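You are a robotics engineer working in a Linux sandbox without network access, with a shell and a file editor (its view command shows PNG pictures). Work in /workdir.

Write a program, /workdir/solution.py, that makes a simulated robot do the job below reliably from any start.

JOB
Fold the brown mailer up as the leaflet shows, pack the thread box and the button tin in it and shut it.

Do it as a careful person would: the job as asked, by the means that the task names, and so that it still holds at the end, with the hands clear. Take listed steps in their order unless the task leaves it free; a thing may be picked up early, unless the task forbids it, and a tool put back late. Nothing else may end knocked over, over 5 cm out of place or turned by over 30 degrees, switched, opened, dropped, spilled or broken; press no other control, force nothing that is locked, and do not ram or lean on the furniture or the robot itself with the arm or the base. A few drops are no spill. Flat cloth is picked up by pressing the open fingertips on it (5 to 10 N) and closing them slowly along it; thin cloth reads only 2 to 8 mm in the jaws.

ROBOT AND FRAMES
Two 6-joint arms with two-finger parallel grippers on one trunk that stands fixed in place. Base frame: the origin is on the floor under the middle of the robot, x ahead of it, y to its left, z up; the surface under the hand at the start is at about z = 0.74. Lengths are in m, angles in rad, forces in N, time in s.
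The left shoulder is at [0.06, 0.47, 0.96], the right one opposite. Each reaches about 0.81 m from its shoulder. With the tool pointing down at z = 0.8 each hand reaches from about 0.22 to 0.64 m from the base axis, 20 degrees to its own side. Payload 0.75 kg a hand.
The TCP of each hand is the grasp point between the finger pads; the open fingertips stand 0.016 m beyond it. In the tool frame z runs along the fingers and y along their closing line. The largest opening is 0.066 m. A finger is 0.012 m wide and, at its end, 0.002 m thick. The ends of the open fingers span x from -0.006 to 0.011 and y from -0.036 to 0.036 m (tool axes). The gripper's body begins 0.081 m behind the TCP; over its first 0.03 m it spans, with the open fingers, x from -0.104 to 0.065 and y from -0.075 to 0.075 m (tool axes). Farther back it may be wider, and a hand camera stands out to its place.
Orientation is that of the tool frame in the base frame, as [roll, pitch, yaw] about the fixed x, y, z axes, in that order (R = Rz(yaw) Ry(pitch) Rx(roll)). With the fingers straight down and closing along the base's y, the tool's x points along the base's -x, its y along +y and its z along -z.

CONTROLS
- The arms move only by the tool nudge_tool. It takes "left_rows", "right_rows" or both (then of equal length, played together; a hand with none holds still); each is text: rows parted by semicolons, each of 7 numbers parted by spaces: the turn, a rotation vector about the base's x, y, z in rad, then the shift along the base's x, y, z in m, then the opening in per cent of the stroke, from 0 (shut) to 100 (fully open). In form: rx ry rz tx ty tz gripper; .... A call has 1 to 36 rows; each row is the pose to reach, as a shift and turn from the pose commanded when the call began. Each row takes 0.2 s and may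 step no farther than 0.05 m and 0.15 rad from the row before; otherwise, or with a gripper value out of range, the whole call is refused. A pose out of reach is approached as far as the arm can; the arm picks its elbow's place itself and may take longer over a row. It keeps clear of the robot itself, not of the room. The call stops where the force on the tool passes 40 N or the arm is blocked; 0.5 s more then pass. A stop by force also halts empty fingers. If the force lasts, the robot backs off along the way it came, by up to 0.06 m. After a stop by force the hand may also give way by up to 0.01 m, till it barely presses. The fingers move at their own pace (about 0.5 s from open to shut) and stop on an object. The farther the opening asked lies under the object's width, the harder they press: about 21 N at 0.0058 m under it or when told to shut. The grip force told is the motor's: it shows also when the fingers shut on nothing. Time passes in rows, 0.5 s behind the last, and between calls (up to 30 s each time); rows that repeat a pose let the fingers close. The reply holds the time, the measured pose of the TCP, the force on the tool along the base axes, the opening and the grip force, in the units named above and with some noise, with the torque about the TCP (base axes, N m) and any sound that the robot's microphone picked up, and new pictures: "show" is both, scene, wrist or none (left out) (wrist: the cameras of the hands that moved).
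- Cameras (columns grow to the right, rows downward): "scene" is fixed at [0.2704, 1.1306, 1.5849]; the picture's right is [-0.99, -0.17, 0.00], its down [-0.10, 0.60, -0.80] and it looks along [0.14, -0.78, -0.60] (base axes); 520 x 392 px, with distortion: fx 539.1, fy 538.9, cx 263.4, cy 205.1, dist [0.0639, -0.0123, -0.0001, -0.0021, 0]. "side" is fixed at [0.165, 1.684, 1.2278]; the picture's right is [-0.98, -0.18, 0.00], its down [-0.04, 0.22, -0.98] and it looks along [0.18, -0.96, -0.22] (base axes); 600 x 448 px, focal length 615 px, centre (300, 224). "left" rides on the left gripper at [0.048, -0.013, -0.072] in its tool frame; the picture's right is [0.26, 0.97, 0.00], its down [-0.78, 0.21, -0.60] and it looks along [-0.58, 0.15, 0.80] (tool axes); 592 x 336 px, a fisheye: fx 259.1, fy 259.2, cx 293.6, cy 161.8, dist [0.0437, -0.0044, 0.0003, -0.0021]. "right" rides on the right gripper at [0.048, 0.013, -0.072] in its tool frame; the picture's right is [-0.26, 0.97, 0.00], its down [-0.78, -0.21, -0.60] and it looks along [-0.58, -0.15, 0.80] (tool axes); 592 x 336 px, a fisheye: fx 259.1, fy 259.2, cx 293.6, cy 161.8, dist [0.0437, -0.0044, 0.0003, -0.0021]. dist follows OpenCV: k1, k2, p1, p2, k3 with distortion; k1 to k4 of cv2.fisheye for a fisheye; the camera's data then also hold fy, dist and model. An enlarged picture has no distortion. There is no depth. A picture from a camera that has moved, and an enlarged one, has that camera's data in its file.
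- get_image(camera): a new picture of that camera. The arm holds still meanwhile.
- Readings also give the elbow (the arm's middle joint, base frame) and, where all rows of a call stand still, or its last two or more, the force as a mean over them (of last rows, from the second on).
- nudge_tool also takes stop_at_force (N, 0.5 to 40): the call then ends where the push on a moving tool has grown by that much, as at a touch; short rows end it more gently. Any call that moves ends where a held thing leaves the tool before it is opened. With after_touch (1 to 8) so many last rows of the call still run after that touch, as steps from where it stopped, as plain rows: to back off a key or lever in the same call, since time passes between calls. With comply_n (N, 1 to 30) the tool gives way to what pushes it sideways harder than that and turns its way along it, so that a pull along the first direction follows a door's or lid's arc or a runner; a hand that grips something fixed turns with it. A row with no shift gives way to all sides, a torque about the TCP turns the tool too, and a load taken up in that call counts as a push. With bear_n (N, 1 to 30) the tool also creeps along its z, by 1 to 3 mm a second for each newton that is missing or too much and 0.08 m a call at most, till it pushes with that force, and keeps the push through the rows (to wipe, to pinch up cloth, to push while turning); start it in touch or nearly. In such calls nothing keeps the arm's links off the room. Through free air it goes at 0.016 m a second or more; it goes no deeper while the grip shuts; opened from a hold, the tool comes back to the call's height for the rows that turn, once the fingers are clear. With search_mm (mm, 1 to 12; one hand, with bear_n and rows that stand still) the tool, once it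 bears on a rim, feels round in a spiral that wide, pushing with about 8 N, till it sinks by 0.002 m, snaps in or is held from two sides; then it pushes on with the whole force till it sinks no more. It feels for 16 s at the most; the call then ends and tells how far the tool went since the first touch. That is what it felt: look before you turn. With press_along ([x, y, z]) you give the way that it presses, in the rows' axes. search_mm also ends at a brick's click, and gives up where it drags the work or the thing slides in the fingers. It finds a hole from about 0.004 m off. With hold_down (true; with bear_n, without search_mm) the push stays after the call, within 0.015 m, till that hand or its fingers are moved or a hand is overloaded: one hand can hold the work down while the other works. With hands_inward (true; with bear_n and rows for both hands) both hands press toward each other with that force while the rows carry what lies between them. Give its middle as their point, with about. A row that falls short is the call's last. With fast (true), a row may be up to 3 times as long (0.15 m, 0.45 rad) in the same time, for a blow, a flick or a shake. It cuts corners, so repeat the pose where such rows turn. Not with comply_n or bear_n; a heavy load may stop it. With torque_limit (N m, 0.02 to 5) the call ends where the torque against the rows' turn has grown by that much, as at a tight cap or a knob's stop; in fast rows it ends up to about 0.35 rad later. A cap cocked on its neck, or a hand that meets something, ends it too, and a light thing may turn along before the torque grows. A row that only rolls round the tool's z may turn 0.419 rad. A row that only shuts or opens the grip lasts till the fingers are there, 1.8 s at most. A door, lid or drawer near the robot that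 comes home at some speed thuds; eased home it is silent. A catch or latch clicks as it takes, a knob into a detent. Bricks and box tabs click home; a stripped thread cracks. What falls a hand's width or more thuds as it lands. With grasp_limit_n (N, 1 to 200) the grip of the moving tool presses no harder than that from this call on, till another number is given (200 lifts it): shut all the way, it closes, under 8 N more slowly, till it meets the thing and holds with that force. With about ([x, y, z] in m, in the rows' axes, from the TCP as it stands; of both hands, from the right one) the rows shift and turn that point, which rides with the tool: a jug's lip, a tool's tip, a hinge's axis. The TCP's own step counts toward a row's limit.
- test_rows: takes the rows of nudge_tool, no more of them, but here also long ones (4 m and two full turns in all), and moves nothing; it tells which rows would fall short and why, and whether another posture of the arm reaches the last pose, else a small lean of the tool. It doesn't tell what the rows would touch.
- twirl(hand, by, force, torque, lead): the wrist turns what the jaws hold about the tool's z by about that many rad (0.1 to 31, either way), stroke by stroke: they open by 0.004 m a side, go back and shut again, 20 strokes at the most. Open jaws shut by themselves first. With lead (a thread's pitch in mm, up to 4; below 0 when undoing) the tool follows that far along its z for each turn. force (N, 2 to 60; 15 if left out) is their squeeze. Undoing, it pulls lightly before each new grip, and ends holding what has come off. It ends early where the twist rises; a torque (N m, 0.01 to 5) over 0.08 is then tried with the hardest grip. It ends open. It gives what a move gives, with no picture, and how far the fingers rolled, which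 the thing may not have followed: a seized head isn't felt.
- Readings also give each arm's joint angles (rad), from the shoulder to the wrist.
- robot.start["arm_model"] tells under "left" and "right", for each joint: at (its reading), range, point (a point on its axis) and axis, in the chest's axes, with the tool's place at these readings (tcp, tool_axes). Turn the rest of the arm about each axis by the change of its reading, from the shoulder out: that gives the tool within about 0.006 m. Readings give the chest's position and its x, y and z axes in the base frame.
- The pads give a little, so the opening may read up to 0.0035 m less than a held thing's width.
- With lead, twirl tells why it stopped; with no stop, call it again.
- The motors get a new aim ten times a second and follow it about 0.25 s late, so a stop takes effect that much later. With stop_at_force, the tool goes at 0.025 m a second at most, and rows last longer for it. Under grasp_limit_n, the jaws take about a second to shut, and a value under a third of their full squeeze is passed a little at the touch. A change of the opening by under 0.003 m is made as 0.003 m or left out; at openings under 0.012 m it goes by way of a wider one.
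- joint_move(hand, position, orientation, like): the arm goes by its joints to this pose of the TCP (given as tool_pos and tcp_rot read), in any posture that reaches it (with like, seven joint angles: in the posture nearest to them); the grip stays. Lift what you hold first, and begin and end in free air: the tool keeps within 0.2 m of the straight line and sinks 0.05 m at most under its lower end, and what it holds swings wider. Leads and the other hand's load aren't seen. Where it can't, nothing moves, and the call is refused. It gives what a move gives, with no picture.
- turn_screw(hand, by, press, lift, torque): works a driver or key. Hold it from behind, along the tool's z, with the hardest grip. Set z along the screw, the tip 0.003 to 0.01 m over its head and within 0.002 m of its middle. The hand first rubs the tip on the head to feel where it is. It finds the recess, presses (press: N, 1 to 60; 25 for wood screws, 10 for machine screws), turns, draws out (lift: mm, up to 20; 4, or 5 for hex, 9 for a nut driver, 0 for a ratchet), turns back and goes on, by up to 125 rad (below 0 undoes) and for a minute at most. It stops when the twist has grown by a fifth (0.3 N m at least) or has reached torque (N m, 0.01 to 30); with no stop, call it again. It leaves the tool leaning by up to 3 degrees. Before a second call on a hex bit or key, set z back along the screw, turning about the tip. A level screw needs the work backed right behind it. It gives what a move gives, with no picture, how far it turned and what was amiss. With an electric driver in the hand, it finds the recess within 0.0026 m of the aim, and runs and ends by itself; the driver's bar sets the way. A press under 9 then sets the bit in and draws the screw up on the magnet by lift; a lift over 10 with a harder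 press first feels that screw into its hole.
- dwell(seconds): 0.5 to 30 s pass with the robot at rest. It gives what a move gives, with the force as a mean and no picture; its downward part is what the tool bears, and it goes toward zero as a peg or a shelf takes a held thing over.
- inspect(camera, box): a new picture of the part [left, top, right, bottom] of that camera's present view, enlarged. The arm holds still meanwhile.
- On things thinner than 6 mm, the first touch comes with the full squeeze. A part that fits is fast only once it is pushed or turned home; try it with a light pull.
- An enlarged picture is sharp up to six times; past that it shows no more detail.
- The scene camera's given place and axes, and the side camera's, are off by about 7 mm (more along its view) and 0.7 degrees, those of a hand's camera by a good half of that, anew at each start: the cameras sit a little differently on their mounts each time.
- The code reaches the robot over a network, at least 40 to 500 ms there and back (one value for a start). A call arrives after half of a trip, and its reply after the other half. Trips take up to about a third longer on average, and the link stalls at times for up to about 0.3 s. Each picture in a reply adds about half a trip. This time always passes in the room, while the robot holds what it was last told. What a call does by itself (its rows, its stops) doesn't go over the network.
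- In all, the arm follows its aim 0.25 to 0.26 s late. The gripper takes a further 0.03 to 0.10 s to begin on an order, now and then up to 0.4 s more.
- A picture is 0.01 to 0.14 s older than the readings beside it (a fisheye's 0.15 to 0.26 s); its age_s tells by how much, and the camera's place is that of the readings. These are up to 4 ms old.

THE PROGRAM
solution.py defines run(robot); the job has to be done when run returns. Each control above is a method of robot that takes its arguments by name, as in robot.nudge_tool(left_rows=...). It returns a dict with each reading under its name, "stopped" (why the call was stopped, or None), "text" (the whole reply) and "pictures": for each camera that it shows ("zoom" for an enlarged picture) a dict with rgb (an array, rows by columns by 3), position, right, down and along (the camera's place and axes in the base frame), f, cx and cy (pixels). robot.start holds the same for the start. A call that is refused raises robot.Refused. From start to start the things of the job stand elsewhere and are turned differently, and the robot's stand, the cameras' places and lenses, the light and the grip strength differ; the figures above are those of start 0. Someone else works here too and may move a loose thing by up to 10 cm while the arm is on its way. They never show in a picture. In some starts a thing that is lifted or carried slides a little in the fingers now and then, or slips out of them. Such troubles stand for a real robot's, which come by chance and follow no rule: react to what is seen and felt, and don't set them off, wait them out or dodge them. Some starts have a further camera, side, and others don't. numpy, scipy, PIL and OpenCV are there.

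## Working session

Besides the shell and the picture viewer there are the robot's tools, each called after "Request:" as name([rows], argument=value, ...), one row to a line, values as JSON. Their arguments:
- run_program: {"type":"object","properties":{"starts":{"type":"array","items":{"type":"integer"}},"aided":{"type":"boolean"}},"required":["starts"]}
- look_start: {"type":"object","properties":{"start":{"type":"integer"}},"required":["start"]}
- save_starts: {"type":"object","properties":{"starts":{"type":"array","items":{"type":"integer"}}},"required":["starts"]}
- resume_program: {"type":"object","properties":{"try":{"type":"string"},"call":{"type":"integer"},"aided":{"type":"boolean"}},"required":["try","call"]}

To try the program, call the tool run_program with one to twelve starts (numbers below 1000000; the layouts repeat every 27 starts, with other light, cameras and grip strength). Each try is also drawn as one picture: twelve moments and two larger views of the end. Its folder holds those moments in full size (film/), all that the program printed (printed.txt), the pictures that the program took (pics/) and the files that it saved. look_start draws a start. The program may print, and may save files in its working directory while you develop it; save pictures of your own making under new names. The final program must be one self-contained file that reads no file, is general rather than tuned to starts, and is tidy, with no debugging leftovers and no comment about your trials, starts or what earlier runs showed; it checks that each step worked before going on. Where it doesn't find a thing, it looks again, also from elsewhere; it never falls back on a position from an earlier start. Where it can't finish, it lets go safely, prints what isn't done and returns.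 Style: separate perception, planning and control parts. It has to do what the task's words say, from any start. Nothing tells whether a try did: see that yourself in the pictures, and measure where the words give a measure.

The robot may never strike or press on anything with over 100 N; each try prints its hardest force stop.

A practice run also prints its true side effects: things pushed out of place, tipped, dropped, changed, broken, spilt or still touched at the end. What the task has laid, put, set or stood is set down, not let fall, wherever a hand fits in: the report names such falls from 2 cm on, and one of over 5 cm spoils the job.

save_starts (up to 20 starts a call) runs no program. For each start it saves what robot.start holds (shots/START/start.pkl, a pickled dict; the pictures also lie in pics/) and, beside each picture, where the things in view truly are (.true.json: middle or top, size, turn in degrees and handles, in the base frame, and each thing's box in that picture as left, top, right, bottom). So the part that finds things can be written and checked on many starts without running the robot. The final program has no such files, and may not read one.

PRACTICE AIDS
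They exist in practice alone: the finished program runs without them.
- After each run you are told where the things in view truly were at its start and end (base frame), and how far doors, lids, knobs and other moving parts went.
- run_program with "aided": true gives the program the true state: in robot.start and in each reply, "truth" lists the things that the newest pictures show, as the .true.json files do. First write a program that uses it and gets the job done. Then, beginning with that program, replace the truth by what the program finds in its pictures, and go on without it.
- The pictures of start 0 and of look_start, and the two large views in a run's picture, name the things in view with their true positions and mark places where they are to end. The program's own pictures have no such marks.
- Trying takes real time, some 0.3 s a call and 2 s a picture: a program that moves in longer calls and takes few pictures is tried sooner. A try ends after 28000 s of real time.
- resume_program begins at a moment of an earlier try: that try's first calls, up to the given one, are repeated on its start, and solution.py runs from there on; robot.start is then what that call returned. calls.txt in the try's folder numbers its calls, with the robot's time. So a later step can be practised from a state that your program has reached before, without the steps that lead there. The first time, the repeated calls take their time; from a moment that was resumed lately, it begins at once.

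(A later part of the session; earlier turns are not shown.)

```bash
cd /workdir && wc -l src/*.py && cat exp.py
```

```text
   96 src/a_geometry.py
  267 src/b_models.py
  387 src/c_perception.py
  176 src/d_planning.py
  242 src/e_control.py
  419 src/f_skills.py
  332 src/g_job.py
 1919 total
def watch_calls(job,names,only):
    call0=Arms.call
    def call(self,control,**kw):
        call0(self,control,**kw)
        if any(f.name in names for f in traceback.extract_stack()) and control!='joint_move':
            for k,h in self.hands.items():
                if k+'_rows' in kw: fing(job,h)
            c0=self.robot.calls; zoom(job,'scene',.2); T=fresh(job,c0); say('  S[%d]'%self.robot.calls,line(T,lambda n,a:n in only))
    Arms.call=call
def experiment(job):
    watch_calls(job,('fold_ear',),('back','lid','left back ear','left wing'))
    go(job,4)
```

```bash
cd /workdir && cat src/g_job.py
```

```text
# ---------------------------------------------------------------- the job

Step = namedtuple("Step", "purpose act done place holder hold_kind", defaults=(None, None))


class Job:
    """Decides what to do next from what it sees, and checks each step."""

    def __init__(self, robot):
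        self.arms = Arms(robot)
        self.mailer = Mailer(None)
        self.skills = Skills(self.arms, self.mailer)
        self.goods = [Good("thread box", (80, 46, 18), "red", False), Good("button tin", (53, 53, 17), "blue", True)]
        self.places, self.table_edge = None, None
        self.holder, self.hold_kind = None, None
        self.locked = set()  # the sides that have clicked home

    # Looking

    def survey(self):
        """Find the blank, and calibrate arms and cameras on it."""
        arms, mailer = self.arms, self.mailer
        for side, hand in arms.hands.items():
            found = find_mount(Picture(arms.robot.start["pictures"][side]), hand.mount)
            if found is not None:
                hand.seen_mount, hand.mount_weight = found
            hand.mount = hand.seen_mount
            arms.anchor(hand)
        arms.play({hand: hand.swing([hand.joints_for(rest_pose(hand))]) for hand in arms.hands.values()})
        for _ in range(3):
            before = arms.look_over_scene()
            pictures = [before] + [arms.look(hand) for hand in arms.hands.values()]
            mailer.frame = search_blank(pictures, (0.35, 0.1), 0.25, np.radians(np.arange(-60, 61, 4)))
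            self.table_edge = self.table_edge or mailer.frame[0, 3] - 0.1
            views = {hand: self.view_blank(hand) for hand in arms.hands.values()}
            if min(map(len, views.values())) >= 3 and not blank_has_moved(before, arms.look_over_scene(), mailer):
                mailer.frame = calibrate(views, mailer.frame)
                self.places = work_places(self.table_edge, mailer.frame[2, 3])
                return
        raise Failure("the flat mailer is not to be seen")

    def view_blank(self, hand):
        """A hand's views of the blank from several postures."""
        views, frame = [], self.mailer.frame
        for tip in survey_poses(hand, frame):
            self.skills.travel(hand, tip)
            picture = self.arms.look(hand)
            yaws = rotvec(frame[:3, :3])[2] + np.radians(np.arange(-9, 10, 3))
            fit = fit_blank(picture, search_blank([picture], frame[:2, 3], 0.05, yaws))
            if fit is not None:
                views.append((hand.joints.copy(), *fit))
        self.skills.park(hand)
        return views

    def observe(self, *changed):
        """Measure the mailer's place and creases with the free hands' cameras; while in doubt, look again from elsewhere."""
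        hands = [hand for hand in self.arms.hands.values() if hand is not self.holder and not len(hand.load)]
        pictures = []
        for enough, *tips in zip((GOOD_FIT, GOOD_FIT, LEAST_FIT), *(watch_poses(hand, self.mailer) for hand in hands)):
            for hand, tip in zip(hands, tips):
                self.skills.travel(hand, tip, 66)
            pictures += map(self.arms.look, hands)
            if self.measure(pictures, changed, enough):
                return
        raise Failure("the mailer is not to be made out")

    def measure(self, pictures, changed, enough):
        seen, fit = track(pictures, self.mailer, changed)
        if fit > enough:
            self.mailer.frame, self.mailer.angles = seen.frame, seen.angles
        return fit > enough

    def sees(self, good, share):
        """Whether the right hand's camera shows so much of a good's outline; its place is noted even if it shows less."""
        frame, seen = locate(self.arms.look(self.arms.right), good, self.table_edge)
        good.frame = frame if seen > 0.3 else None
        return seen > share

    def find(self, good):
        """Look for a good where it was last seen or where the scene camera shows it, then all over the table."""
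        guesses = good.frame, locate(self.arms.look_over_scene(), good, self.table_edge)[0]
        for spot in [frame[:3, 3] for frame in guesses if frame is not None] + list(SEARCH_SPOTS):
            for _ in range(2):
                self.skills.travel(self.arms.right, look_down_pose(self.arms.right, spot), 66)
                if self.sees(good, 0.6):
                    return
                if good.frame is None:
                    break
                spot = good.frame[:3, 3]
        raise Failure(f"the {good.name} is not to be found")

    # Holding and placing the mailer

    def release(self):
        if self.holder is not None:
            hand, self.holder = self.holder, None
            self.skills.let_go(hand)

    def hold(self, hand, kind, place):
        """Take hold of the mailer; a hand that has its front wall also slides it to the place."""
        if (self.holder, self.hold_kind) != (hand, kind):
            self.free_hands()
            getattr(self.skills, f"hold_{kind}")(hand)
            self.holder, self.hold_kind = hand, kind
        if kind == "front":
            self.skills.slide(hand, place)
        expected = self.mailer.frame
        self.observe()
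        if not lies_at(self.mailer, expected, 0.014, 8):
            self.free_hands()

    def free_hands(self, *changed):
        if self.holder is not None:
            self.release()
            self.observe(*changed)

    def bring(self, place, hand):
        """Move the mailer to a place, with this hand if it can."""
        if self.mailer.angles["front"] < 60:
            self.free_hands()
            self.skills.park(self.arms.right)
            self.skills.drag(self.arms.left, place)
            self.observe()
        else:
            hands = [hand for hand in (hand, self.arms.other(hand)) if not len(hand.load)]
            hand = easiest(hands, lambda hand: front_ease(hand, self.mailer, place), 0.1)
            self.hold(hand, "front", place)

    def prepare(self, place, holder, kind, exactly):
        """Have the mailer lie at a place, held by that hand in that way."""
        for _ in range(6):
            if not lies_at(self.mailer, place, *((0.01, 4) if exactly else (0.02, 8))):
                self.bring(place, holder or self.arms.left)
            elif holder is None:
                return self.free_hands()
            elif (self.holder, self.hold_kind) != (holder, kind):
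                self.hold(holder, kind, place)
                exactly = False
            else:
                return
        raise Failure("the mailer does not stay in its place")

    def recover(self):
        """After a move that went wrong, draw both hands back and see how things stand."""
        self.holder = None
        for hand in self.arms.hands.values():
            self.skills.withdraw(hand)
        self.observe(*CREASES)

    # Steps

    def prise_front(self):
        self.skills.prise_front(self.arms.left)
        self.observe("front")

    def fold_front(self):
        self.skills.fold_front(self.arms.left)
        self.observe("front")

    def lift_back(self):
        self.skills.slip_under_lid(self.arms.left)
        self.release()
        self.skills.hold_floor(self.arms.right)
        self.holder, self.hold_kind = self.arms.right, "floor"
        self.skills.lift_back(self.arms.left)
        self.observe("back", "left wing")

    def fold_back(self):
        self.skills.fold_back(self.arms.left)
        self.observe("back", "lid")

    def fold_ear(self, hand, end):
        self.skills.fold_ear(hand, end)
        self.observe(f"{hand.side} {end} ear", end)

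    def raise_side(self, hand):
        self.skills.raise_side(hand)
        self.observe(f"{hand.side} outer")

    def roll_side(self, hand):
        """Roll a side in till its tab clicks. It can only do so while the back wall stands upright."""
        arms, skills, other = self.arms, self.skills, self.arms.other(hand)
        if self.mailer.angles["back"] < 86:
            skills.nudge_back(hand)
            self.observe("back")
        clicks, panels = arms.clicks, [f"{hand.side} {panel}" for panel in ("outer", "top", "inner")]
        self.mailer.angles.update(dict.fromkeys(panels, 50))  # where the side springs back to without a click
        skills.roll_side(hand)
        if arms.clicks == clicks:
            skills.stroke_side(hand)
        if arms.clicks == clicks:
            self.release()
            skills.press_back_ear(other)
            self.holder, self.hold_kind = other, "ear"
        if arms.clicks == clicks:
            skills.stroke_side(hand)
        if arms.clicks > clicks:
            self.locked.add(hand.side)
            self.mailer.angles.update(dict.fromkeys(panels, 90))
        skills.let_go(hand)
        self.observe("back")

    def fetch(self, good):
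        """Pick a good up; if the mailer stands too near it, the other hand takes that aside meanwhile."""
        hand = self.arms.right
        self.find(good)
        if max(grasp_ease(hand, self.mailer, grasp) for grasp in grasps_of(good)) < 0.08:
            self.hold(self.arms.left, "front", self.places[1])
        self.skills.travel(hand, shifted(choose_grasp(hand, good, self.mailer), 0.08 * UP), 66)
        if not self.sees(good, 0.6):
            self.find(good)
        self.skills.pick_up(hand, good)
        if self.holder is not None:
            self.skills.travel(hand, shifted(hand.goal, [0, -0.1, 0.03]))
            self.prepare(self.places[2], None, None, False)

    def pack(self, good):
        hand = self.arms.right
        if not len(hand.load):
            self.fetch(good)
        self.observe()
        self.skills.put_in(hand, good)
        self.observe()
        self.sees(good, 0.3)

    def make_room(self):
        self.skills.push_left(self.arms.right)
        self.observe()
        self.sees(self.goods[0], 0.3)

    def fold_wing(self, hand):
        self.skills.fold_wing(hand)
        self.free_hands(f"{hand.side} wing")

    def fold_tuck(self):
        self.skills.fold_tuck(self.arms.right)
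        self.observe("tuck")

    def shut_lid(self):
        self.skills.park(self.arms.right)
        self.skills.shut_lid(self.arms.left)
        self.observe("lid", "tuck", "left wing", "right wing")

    def press_lid(self):
        hand = self.arms.left
        self.skills.travel(hand, shifted(on_lid(self.mailer, self.mailer.angles["lid"], 5)[0], 0.02 * UP), 66)
        self.skills.press_lid(hand)
        self.observe("lid")

    def place_in_mailer(self, good):
        return np.full(3, np.inf) if good.frame is None else apply(inverse(self.mailer.frame), good.frame[:3, 3]) / MM

    def is_packed(self, good):
        return (np.abs(self.place_in_mailer(good)[:2]) < (30, 62)).all()

    def steps(self):
        """The job in the leaflet's order."""
        left, right, (box, tin) = self.arms.left, self.arms.right, self.goods

        def folded(least, *names):
            return lambda: all(self.mailer.angles[name] > least for name in names)

        def ears(hand, holder, kind):
            return [Step(f"fold the {hand.side} {end} ear in", partial(self.fold_ear, hand, end),
                         folded(55, f"{hand.side} {end} ear"), 1, holder, kind) for end in ("back", "front")]

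        def side(hand, holder, place):
            return [Step(f"raise the {hand.side} side", partial(self.raise_side, hand),
                         folded(30, f"{hand.side} outer"), place, holder, "front"),
                    Step(f"roll the {hand.side} side in", partial(self.roll_side, hand),
                         lambda: hand.side in self.locked, 2, holder, "front")]

        return [
            Step("prise the front wall up", self.prise_front, folded(10, "front"), 0, right, "flat"),
            Step("fold the front wall", self.fold_front, folded(72, "front"), 0, right, "flat"),
            Step("lift the back wall", self.lift_back, folded(28, "back"), 1, right, "front"),
            Step("fold the back wall", self.fold_back, folded(72, "back"), 1, right, "flat"),
            *ears(left, right, "flat"),
            *ears(right, left, "front"),
            *side(right, left, 1),
            *side(left, right, 2),
            Step("pack the thread box", partial(self.pack, box), partial(self.is_packed, box), 2),
            Step("make room for the button tin", self.make_room, lambda: 33 < self.place_in_mailer(box)[1] < 62, 2),
            Step("pack the button tin", partial(self.pack, tin), partial(self.is_packed, tin), 2),
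            Step("fold the left wing in", partial(self.fold_wing, left), folded(76, "left wing"), 2, right, "side"),
            Step("fold the tuck flap in", self.fold_tuck, folded(45, "tuck"), 2, left, "side"),
            Step("fold the right wing in", partial(self.fold_wing, right), folded(76, "right wing"), 2, left, "side"),
            Step("shut the lid", self.shut_lid, folded(66, "lid", "tuck", "left wing", "right wing"), 2),
            Step("press the lid home", self.press_lid, folded(85, "lid"), None),
        ]

    def carry_out(self, step):
        """Try a step till it is seen to be done."""
        trouble = "it did not hold"
        for attempt in range(4):
            if step.done():
                return
            try:
                if step.place is not None:
                    self.prepare(self.places[step.place], step.holder, step.hold_kind, attempt > 0)
                step.act()
            except Failure as failure:
                trouble = failure
                self.recover()
        if not step.done():
            raise Failure(trouble)

    def give_up(self):
        """Set down what is carried, let go and get the hands clear."""
        for hand in self.arms.hands.values():
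            with suppress(Failure):
                self.skills.withdraw(hand)
                if len(hand.load):
                    self.skills.put_back(hand)
                self.skills.park(hand)


def run(robot):
    job = Job(robot)
    steps = job.steps()
    try:
        job.survey()
        job.observe()
        while steps:
            job.carry_out(steps[0])
            steps.pop(0)
    except Failure as failure:
        job.give_up()
        print(f"Stopped, because {failure}. Not done: {'; '.join(step.purpose for step in steps)}.")
    else:
        print("The mailer is folded, packed and shut.")
```

```bash
cd /workdir && cat src/f_skills.py
```

```text
# ---------------------------------------------------------------- control: the moves on the mailer
# Points are in mm and attitudes in degrees, in the mailer's frame.

class Skills:
    def __init__(self, arms, mailer):
        self.arms, self.mailer = arms, mailer
        self.last_grasp = None

    def travel(self, hand, tip, width=None):
        if width is not None:
            hand.grip = 100 * width * MM / OPENING
        self.arms.travel(hand, tip, self.mailer)

    def park(self, hand):
        self.travel(hand, rest_pose(hand))

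    def follow(self, hand, stops, **options):
        """Go through pairs of a pose and an opening in mm."""
        self.arms.move(hand, *(tip for tip, _ in stops), widths=[width * MM for _, width in stops], **options)

    # Holding the mailer

    def touch_down(self, hand, hold, width, force):
        """Bear on the flat card with both fingertips; `hold` is a spot, a lean and a spin."""
        high, over, down = way_down(self.mailer, hold)
        self.travel(hand, high, width)
        self.arms.move(hand, over)
        self.arms.settle(hand)
        self.arms.move(hand, down, speed=0.02)
        self.arms.press(hand, force)

    def pinch(self, hand, force, *way):
        """Come down over a wall and take it by its faces."""
        self.travel(hand, drawn_back(way[0], 0.045), 32)
        self.arms.settle(hand)
        self.arms.move(hand, *way, speed=0.06)
        self.arms.set_grip(hand, 0, grasp_limit_n=force)
        if hand.width < 0.6 * MM:
            raise Failure("the fingers shut on nothing")

    def hold_flat(self, hand):
        self.touch_down(hand, ((-15, -129), (0, -41), 89), 0, 13)

    def hold_floor(self, hand):
        self.touch_down(hand, ((18, -68), (-22, -37), 165), 0, 13)

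    def hold_front(self, hand):
        """Take the front wall, which sets it upright."""
        self.pinch(hand, 15, *(front_grasp(hand, self.mailer, angle) for angle in (self.mailer.angles["front"], 90)))
        self.mailer.angles["front"] = 88

    def hold_side(self, hand):
        """Take a finished side wall and bear down on it; the left hand stays clear of the folded wing."""
        u, lean, spin = (-22, 35, 0) if hand.side == "left" else (0, 17, 180)
        self.pinch(hand, FULL_GRIP, self.mailer.tool((u, 84 * SIDES[hand.side], 44), (-lean, 0), spin))
        self.arms.press(hand, 12)

    def let_go(self, hand):
        """Stop bearing down, open the fingers if they hold anything, and draw back."""
        arms = self.arms
        hand.push = np.zeros(3)
        if hand.goal[2, 3] < TABLE_Z + 10 * MM:
            arms.move(hand, shifted(hand.goal, 15 * MM * UP), speed=0.04)
        else:
            arms.play({hand: [hand.aim]})
            arms.set_grip(hand, max(hand.width, 0.026))
        arms.move(hand, drawn_back(hand.goal, 0.055))

    def withdraw(self, hand):
        """Get a hand clear of the work from wherever it stands; it keeps a good that it carries."""
        if hand.width < 0.03:
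            hand.load = np.zeros((0, 3))
        try:
            if len(hand.load):
                self.arms.move(hand, shifted(hand.goal, 0.05 * UP), speed=0.05)
            elif hand.goal[2, 3] < TABLE_Z + 0.2:
                self.let_go(hand)
        except Failure:
            self.arms.anchor(hand)

    def drag(self, hand, target):
        """Slide the flat blank along the table under both fingertips, which slip by a third in a turn."""
        arms, mailer = self.arms, self.mailer
        self.touch_down(hand, drag_hold(hand, mailer, target), 30, 11)
        end = target @ inverse(mailer.frame) @ hand.goal
        way, turn = (end - hand.goal)[:3, 3], rotvec(end[:3, :3] @ hand.goal[:3, :3].T)
        hand.push += 3.5 * way / max(np.linalg.norm(way), 0.02)
        arms.move(hand, turn_about(end[:3, 3], turn / 2) @ end, speed=0.05)
        arms.settle(hand, UP)
        mailer.frame = target
        self.let_go(hand)

    def slide(self, hand, target):
        """Slide the mailer to a place by the wall that the hand pinches, and bear down on it there."""
        arms, mailer = self.arms, self.mailer
        hand.push = np.zeros(3)
        arms.move(hand, target @ inverse(mailer.frame) @ hand.goal, speed=0.05)
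        arms.settle(hand, UP)
        arms.press(hand, 10)
        mailer.frame = target

    def slip_under(self, hand, way, rise, tilt):
        """The other hand lifts and tilts the mailer by its front wall while this one slips a finger under the card."""
        arms, holder = self.arms, self.arms.other(hand)
        self.travel(hand, way[0], 66)
        arms.move(hand, way[1])
        arms.settle(hand)
        held, trim, holder.push = holder.goal, holder.trim, np.zeros(3)
        roll = self.mailer.frame[:3, 0] * SIDES[hand.side] * np.radians(tilt)
        arms.move(holder, shifted(turn_about(held[:3, 3], roll) @ held, rise * MM * UP), speed=0.03)
        arms.settle(holder)
        arms.move(hand, *way[2:], speed=0.05)
        holder.trim = trim
        arms.move(holder, held, speed=0.03)
        arms.press(holder, 10)

    # Front and back wall

    def prise_front(self, hand):
        """Raise the flat front wall by its edge: one finger closes on the edge, the other bears
        on the floor behind the crease, and the hand turns about that one."""
        arms, mailer = self.arms, self.mailer
        near, far = -1, 1

        def tool(finger, u, z, turn):
            return mailer.tool((u, 24, z), (turn, 0), -90, finger * hand.width / 2 / MM)

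        def height(finger):
            return apply(inverse(mailer.frame) @ hand.tip, [0, finger * hand.width / 2, 0])[2] / MM

        self.travel(hand, mailer.tool((-84, 24, 50), (-4, 0), -90), 66)
        arms.move(hand, tool(near, -117, 6.5, -4), speed=0.06)
        arms.settle(hand)
        arms.move(hand, tool(near, -117, -3, -4), speed=0.02)
        table = height(near)
        arms.move(hand, tool(near, -116, table + 0.5, -4), tool(near, -109.5, table + 0.5, -4), speed=0.015)
        arms.settle(hand, UP)
        lean, pivot = -2.4, table + 3
        for _ in range(4):
            hand.aim = hand.joints_for(tool(far, -43.5, pivot, lean))
            arms.press(hand, 11, far, 2 * mailer.frame[:3, 0])
            pivot = height(far)
            step = pivot - height(near)
            if 2.3 < step < 3.3:
                break
            lean -= np.degrees((2.9 - step) * MM / OPENING)
        arms.set_grip(hand, 50 * MM, grasp_limit_n=5)
        if hand.width > 56 * MM:
            for rock in (0.7, 0):
                arms.play({hand: [hand.joints_for(tool(far, -43.5, pivot, lean + rock))] * 2})
            arms.move(hand, tool(far, -43.5, pivot, lean + 8), speed=0.015)
            lean = 40
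            arms.move(hand, tool(far, -43.5, pivot, lean), speed=0.025)
            mailer.angles["front"] = 19
        hand.push = np.zeros(3)
        arms.move(hand, tool(far, -47, pivot + 15, lean), speed=0.06)
        hand.grip = 100.0
        arms.move(hand, tool(far, -55, pivot + 55, 0))

    def fold_front(self, hand):
        """Sweep the front wall over, far past the right angle at which it is to rest, and hold it till the crease sets."""
        def fingers(*way):
            return [self.mailer.tool((u, -32, z), (0, 21), -90, -33.3) for u, z in way]

        self.travel(hand, *fingers((-118, 60)), 66)
        self.arms.move(hand, *fingers((-118, 20)))
        self.arms.settle(hand)
        self.arms.move(hand, *fingers((-118, 6), (-108, 8), (-98, 22), (-85, 34), (-72, 42), (-55, 47), (-36, 45),
                                      (-23, 36), (-13, 23)), speed=0.04)
        self.arms.wait(8)
        self.arms.move(hand, *fingers((-30, 42), (-55, 50), (-70, 55)), speed=0.05)
        self.arms.move(hand, *fingers((-70, 100)))
        self.mailer.angles.update({"front": 83, "left front ear": -8, "right front ear": -8})

    def slip_under_lid(self, hand):
        self.slip_under(hand, [self.mailer.tool((150, v, z), (0, 55), 0, 33.3)
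                               for v, z in ((155, 45), (144, 7), (70, 5))], 36, 8)

    def lift_back(self, hand):
        """With a finger under the lid, raise it and the back wall half way."""
        def finger(angle, v, lean, spin):
            return self.mailer.tool(behind_back_wall(angle, 93, v, 2.5), lean, spin, 33.3)

        way = [finger(*stop) for stop in ((8, 64, (0, 55), 0), (15, 56, (0, 55), -5), (30, 55, (0, 55), -20),
                                          (50, 55, (0, 55), -40), (70, 55, (0, 55), -60), (85, 58, (8, 52), -78))]
        self.arms.move(hand, *way, speed=0.05)
        self.arms.wait(4)
        self.arms.move(hand, way[4], way[3], finger(28, 55, (0, 55), -25), finger(28, 150, (0, 55), -25))
        self.mailer.angles["back"] = 42

    def fold_back(self, hand):
        """Push the raised back wall over by the lid, and hold it till the crease sets."""
        def fingers(*way):
            return [self.mailer.tool(behind_back_wall(angle, radius, v, 4), lean, spin) for angle, radius, v, lean, spin in way]

        self.travel(hand, *fingers((25, 95, 150, (20, 55), -60)), 0)
        self.arms.move(hand, *fingers((25, 95, 50, (20, 55), -60), (55, 95, 50, (20, 55), -60), (75, 95, 50, (25, 50), -70),
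                                      (92, 93, 50, (28, 40), -80), (105, 90, 50, (25, 25), -90), (122, 87, 50, (15, 18), -90),
                                      (135, 76, 45, (8, 15), -90)), speed=0.09)
        self.arms.move(hand, *fingers((141, 62, 40, (5, 12), -90), (143, 52, 40, (0, 10), -90)), speed=0.04)
        for _ in range(5):  # the ears' corners now rub on the sides, and only give way to a steady push
            hand.aim = hand.joints.copy()
            self.arms.press(hand, 13, aside=-8 * self.mailer.frame[:3, 0])
            self.arms.wait(2)
            if (hand.tip - self.mailer.frame)[2, 3] < 31 * MM:
                break
        self.arms.wait(5)
        hand.push = np.zeros(3)
        self.arms.move(hand, *fingers((138, 56, 45, (8, 15), -90), (120, 72, 50, (15, 18), -90), (105, 85, 50, (25, 25), -90), (80, 85, 50, (35, 35), -90),
                                      (65, 85, 50, (35, 40), -90), (65, 85, 150, (25, 35), -90)))
        self.mailer.angles.update({"back": 87, "left back ear": -16, "right back ear": -16})

    def nudge_back(self, hand):
        """Straddle a flat wing and push the back wall upright by the lid; let it come back gently."""
        mailer, side = self.mailer, SIDES[hand.side]
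        behind = 68 + 120 * np.tan(np.radians(90 - mailer.angles["back"]))

        def finger(u, v):
            return mailer.tool((u, v * side, 112), (0, 48 * side), -90 * side, 33 * side)

        self.travel(hand, finger(behind, 150), 66)
        self.arms.move(hand, finger(behind, 66))
        self.arms.move(hand, finger(44, 66), speed=0.04)
        self.arms.move(hand, finger(75, 66), speed=0.02)
        self.arms.move(hand, finger(90, 70), finger(90, 150))

    # Ears and sides

    def fold_ear(self, hand, end):
        """Push an ear round with the shut fingers, far past the right angle at which it is to rest."""
        arms, mailer, side = self.arms, self.mailer, SIDES[hand.side]
        name, sense = f"{hand.side} {end} ear", 1 if end == "back" else -1
        lean, spin = EAR_ATTITUDES[name]

        def beside(angle, radius=35, gap=3):
            ear = panel_frames({**mailer.angles, name: angle})[name]
            return mailer.tool(apply(ear, np.array([sense * 73.5, side * (84.8 + radius), -gap]) * MM) / MM, lean, spin)

        start = np.clip(mailer.angles[name], -30, 0)
        self.travel(hand, beside(start, 75, 22), 0)
        arms.move(hand, beside(start, 38, 20))
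        arms.settle(hand)
        arms.move(hand, *map(beside, (start, 10, 35, 60, 90, 120, 140, 158)), speed=0.06)
        arms.wait(3)
        arms.move(hand, beside(140), beside(115), beside(85), beside(75, 38, 10), speed=0.08)
        mailer.angles.update({name: 88, end: min(mailer.angles[end], 76)})
        arms.move(hand, drawn_back(hand.goal, 0.06))

    def raise_side(self, hand):
        """Slip one open finger under a side and swing it upright."""
        side = SIDES[hand.side]

        def fingers(*way):
            return [self.mailer.tool((-12, side * (88.2 + radius * np.cos(np.radians(angle))), radius * np.sin(np.radians(angle))),
                                     (0, 42 * side), 0, 33.3 * side) for radius, angle in way]

        self.slip_under(hand, fingers((150, 16), (138, 6), (126, 5), (111, 4)), 18, 3.5)
        self.arms.move(hand, *fingers((105, 15), (98, 30), (95, 50), (92, 75), (88, 96)), speed=0.08)
        self.arms.wait(3)
        self.arms.move(hand, *fingers((92, 80), (110, 55), (150, 40)))
        self.mailer.angles[f"{hand.side} outer"] = 48

    def roll_side(self, hand):
        """Push a raised side over its ears, straddle it and squeeze its two walls together."""
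        side = SIDES[hand.side]

        def finger(v, z, width, spin=0, lean=0):
            return self.mailer.tool((-12, side * v, z), (-8, lean * side), (spin - 180) * side, side * width / 2), width

        self.travel(hand, *finger(200, 72, 66, 20))
        self.follow(hand, [finger(130, 85, 66, 12), finger(90, 92, 66, 5), finger(66, 97, 66), finger(54, 94, 66)], speed=0.07)
        self.follow(hand, [finger(44, 78, 66), finger(42, 61, 66), finger(45, 46, 58), finger(54, 31, 42)], speed=0.04)
        self.follow(hand, [finger(60, 20, 32), finger(65, 11, 25, 0, -4)], speed=0.03)
        hand.grip = 0.0
        self.arms.move(hand, finger(80, 11.5, 9.5, 0, 3)[0], speed=0.012, grasp_limit_n=FULL_GRIP)

    def stroke_side(self, hand):
        """Stroke a rolled side downward under a light grip, which draws its tab into the slot."""
        arms, side = self.arms, SIDES[hand.side]
        high, low = (self.mailer.tool((-10, side * 85, z), (-8, 0), -180 * side) for z in (32, 21))
        hand.push = np.zeros(3)
        arms.set_grip(hand, 0.014)
        arms.move(hand, high, speed=0.05)
        arms.set_grip(hand, 0, grasp_limit_n=14)
        hand.push = -16 * UP
        arms.move(hand, low, speed=0.01)

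    def press_back_ear(self, hand):
        """Take a back ear and bear down on it, which draws the back wall upright."""
        mailer, side = self.mailer, SIDES[hand.side]

        def grasp(angle):
            return mailer.moved_with("back", {"back": 90}, {"back": angle}).tool((20, 84.8 * side, 28), (-32, 0), -180 * side)

        self.pinch(hand, FULL_GRIP, grasp(mailer.angles["back"]))
        hand.push = -12 * UP
        self.arms.move(hand, grasp(93), speed=0.01)

    # Goods

    def pick_up(self, hand, good):
        arms, grasp = self.arms, choose_grasp(hand, good, self.mailer)
        self.travel(hand, shifted(grasp, 0.035 * UP), 66)
        arms.settle(hand)
        arms.move(hand, grasp, speed=0.05)
        arms.set_grip(hand, good.size[1] + 4 * MM)
        arms.set_grip(hand, 0, grasp_limit_n=10)
        if not good.fills(hand.width):
            raise Failure(f"the fingers missed the {good.name}")
        hand.load, self.last_grasp = apply(inverse(grasp) @ good.frame, good.rims), grasp
        arms.move(hand, shifted(grasp, 0.05 * UP))

    def put_back(self, hand):
        """Set the held good down where it was picked up."""
        self.travel(hand, shifted(self.last_grasp, 0.05 * UP))
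        self.arms.move(hand, self.last_grasp, speed=0.04)
        hand.load = np.zeros((0, 3))
        self.arms.set_grip(hand, OPENING)
        self.arms.move(hand, shifted(self.last_grasp, 0.06 * UP))

    def put_in(self, hand, good):
        """Set the held good down on the mailer's floor, right of its middle."""
        arms = self.arms

        def over(rise, u=0):
            return self.mailer.tool((u, -22, 8.5 + rise), (-17, -3), 180)

        self.travel(hand, over(90, -22))
        if not good.fills(hand.width):
            hand.load = np.zeros((0, 3))
            raise Failure(f"the {good.name} slipped from the fingers")
        arms.move(hand, over(70))
        arms.settle(hand)
        arms.move(hand, over(10), speed=0.07)
        arms.settle(hand)
        arms.move(hand, over(-2), speed=0.02)
        arms.set_grip(hand, good.size[1] + 6 * MM)
        hand.load, good.frame = np.zeros((0, 3)), self.mailer.frame @ pose(position=(0, -22 * MM, CARD / 2))
        arms.move(hand, over(65))

    def push_left(self, hand):
        """Make room for the second good: the opening fingers slide the first one to the left."""
        def spot(v, z, roll):
            return self.mailer.tool((0, v, z), (-17, -roll), 180)

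        self.travel(hand, spot(-52, 72, 0), 0)
        self.arms.move(hand, spot(-52, 9, 0))
        self.follow(hand, [(spot(-17, 9, 4), 66)], speed=0.025, grasp_limit_n=FULL_GRIP)
        self.follow(hand, [(spot(-22, 15, 4), 55), (spot(-22, 85, 6), 55)])

    # Lid

    def fold_wing(self, hand):
        """Sweep a wing round with one finger, then squeeze it toward the lid with both.
        The finger leads the wing by as much as arm, lid and box give way."""
        side = SIDES[hand.side]

        def fingers(*way):
            stops = []
            for angle, radius, lead, width in way:
                sine, cosine = np.sin(np.radians(angle)), np.cos(np.radians(angle))
                spot = (51.5 - radius * sine - lead * cosine, side * (76.8 + radius * cosine - lead * sine), 114)
                stops.append((self.mailer.tool(spot, (0, 60 * side), -90 * side, -side * width / 2), width))
            return stops

        self.travel(hand, *fingers((0, 85, -20, 50))[0])
        self.follow(hand, fingers((0, 43, -16, 50)))
        self.arms.settle(hand)
        self.follow(hand, fingers((0, 43, 0, 50), (25, 43, 9, 50), (50, 43, 12, 54), (75, 42, 12, 54), (100, 40, 10, 46)),
                    speed=0.04, grasp_limit_n=FULL_GRIP)
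        self.follow(hand, fingers((125, 37, 5, 33), (150, 35, 0, 21)), speed=0.025)
        self.arms.wait(8)
        self.follow(hand, fingers((125, 36, -3, 38), (100, 38, -3, 48), (75, 42, -6, 50), (45, 75, -3, 50)), speed=0.06)
        self.mailer.angles[f"{hand.side} wing"] = 87

    def fold_tuck(self, hand):
        """Pinch the tuck flap from the side and turn it about its crease."""
        arms, mailer = self.arms, self.mailer

        def grasp(angle):
            tuck = mailer.moved_with("tuck", {"back": 90}, {**mailer.angles, "tuck": angle})
            return tuck.tool((51.5, -55, 189), (0, -88), -90)

        now = mailer.angles["tuck"]
        self.pinch(hand, FULL_GRIP, grasp(now))
        arms.move(hand, *map(grasp, np.linspace(now, 110, 6)[1:]), speed=0.06)
        arms.wait(4)
        arms.move(hand, grasp(85), grasp(65), speed=0.08)
        mailer.angles["tuck"] = 61
        arms.set_grip(hand, 0.03)
        arms.move(hand, drawn_back(hand.goal, 0.065))

    def shut_lid(self, hand):
        """Take lid and tuck flap across their corner, lead the flap in behind the front wall and press the lid down."""
        mailer = self.mailer

        def on_tuck(lid, tuck, width, rise=0):
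            return mailer.tool(corner_spots(lid, tuck, 32)[0] + rise * UP, (15, 10), -90, -width / 2), width

        def on_both(lid, tuck):
            front, rear = corner_spots(lid, tuck)
            return mailer.tool((front + rear) / 2, (90 - lid - tuck / 2, 0), -90), np.linalg.norm(front - rear)

        self.travel(hand, *on_tuck(0, 60, 66, 30))
        self.arms.settle(hand)
        self.follow(hand, [on_tuck(0, 65, 66), on_tuck(6, 90, 60), on_tuck(14, 104, 48), on_both(22, 114)], speed=0.035)
        self.follow(hand, [on_both(35, 120), on_both(50, 120), on_both(60, 120), on_both(68, 118)], speed=0.035)
        self.follow(hand, [on_lid(mailer, 72, 28, 50), on_lid(mailer, 80, 15)], speed=0.03)
        self.press_lid(hand)

    def press_lid(self, hand):
        """Press the lid down with one finger, and hold it till its crease sets."""
        self.arms.move(hand, on_lid(self.mailer, 92, 5)[0], speed=0.03)
        self.arms.press(hand, 6, 1)
        self.arms.wait(8)
        hand.push = np.zeros(3)
        self.arms.move(hand, shifted(hand.goal, 0.06 * UP), speed=0.04)
        self.mailer.angles.update({"lid": 90, "tuck": 90})
```

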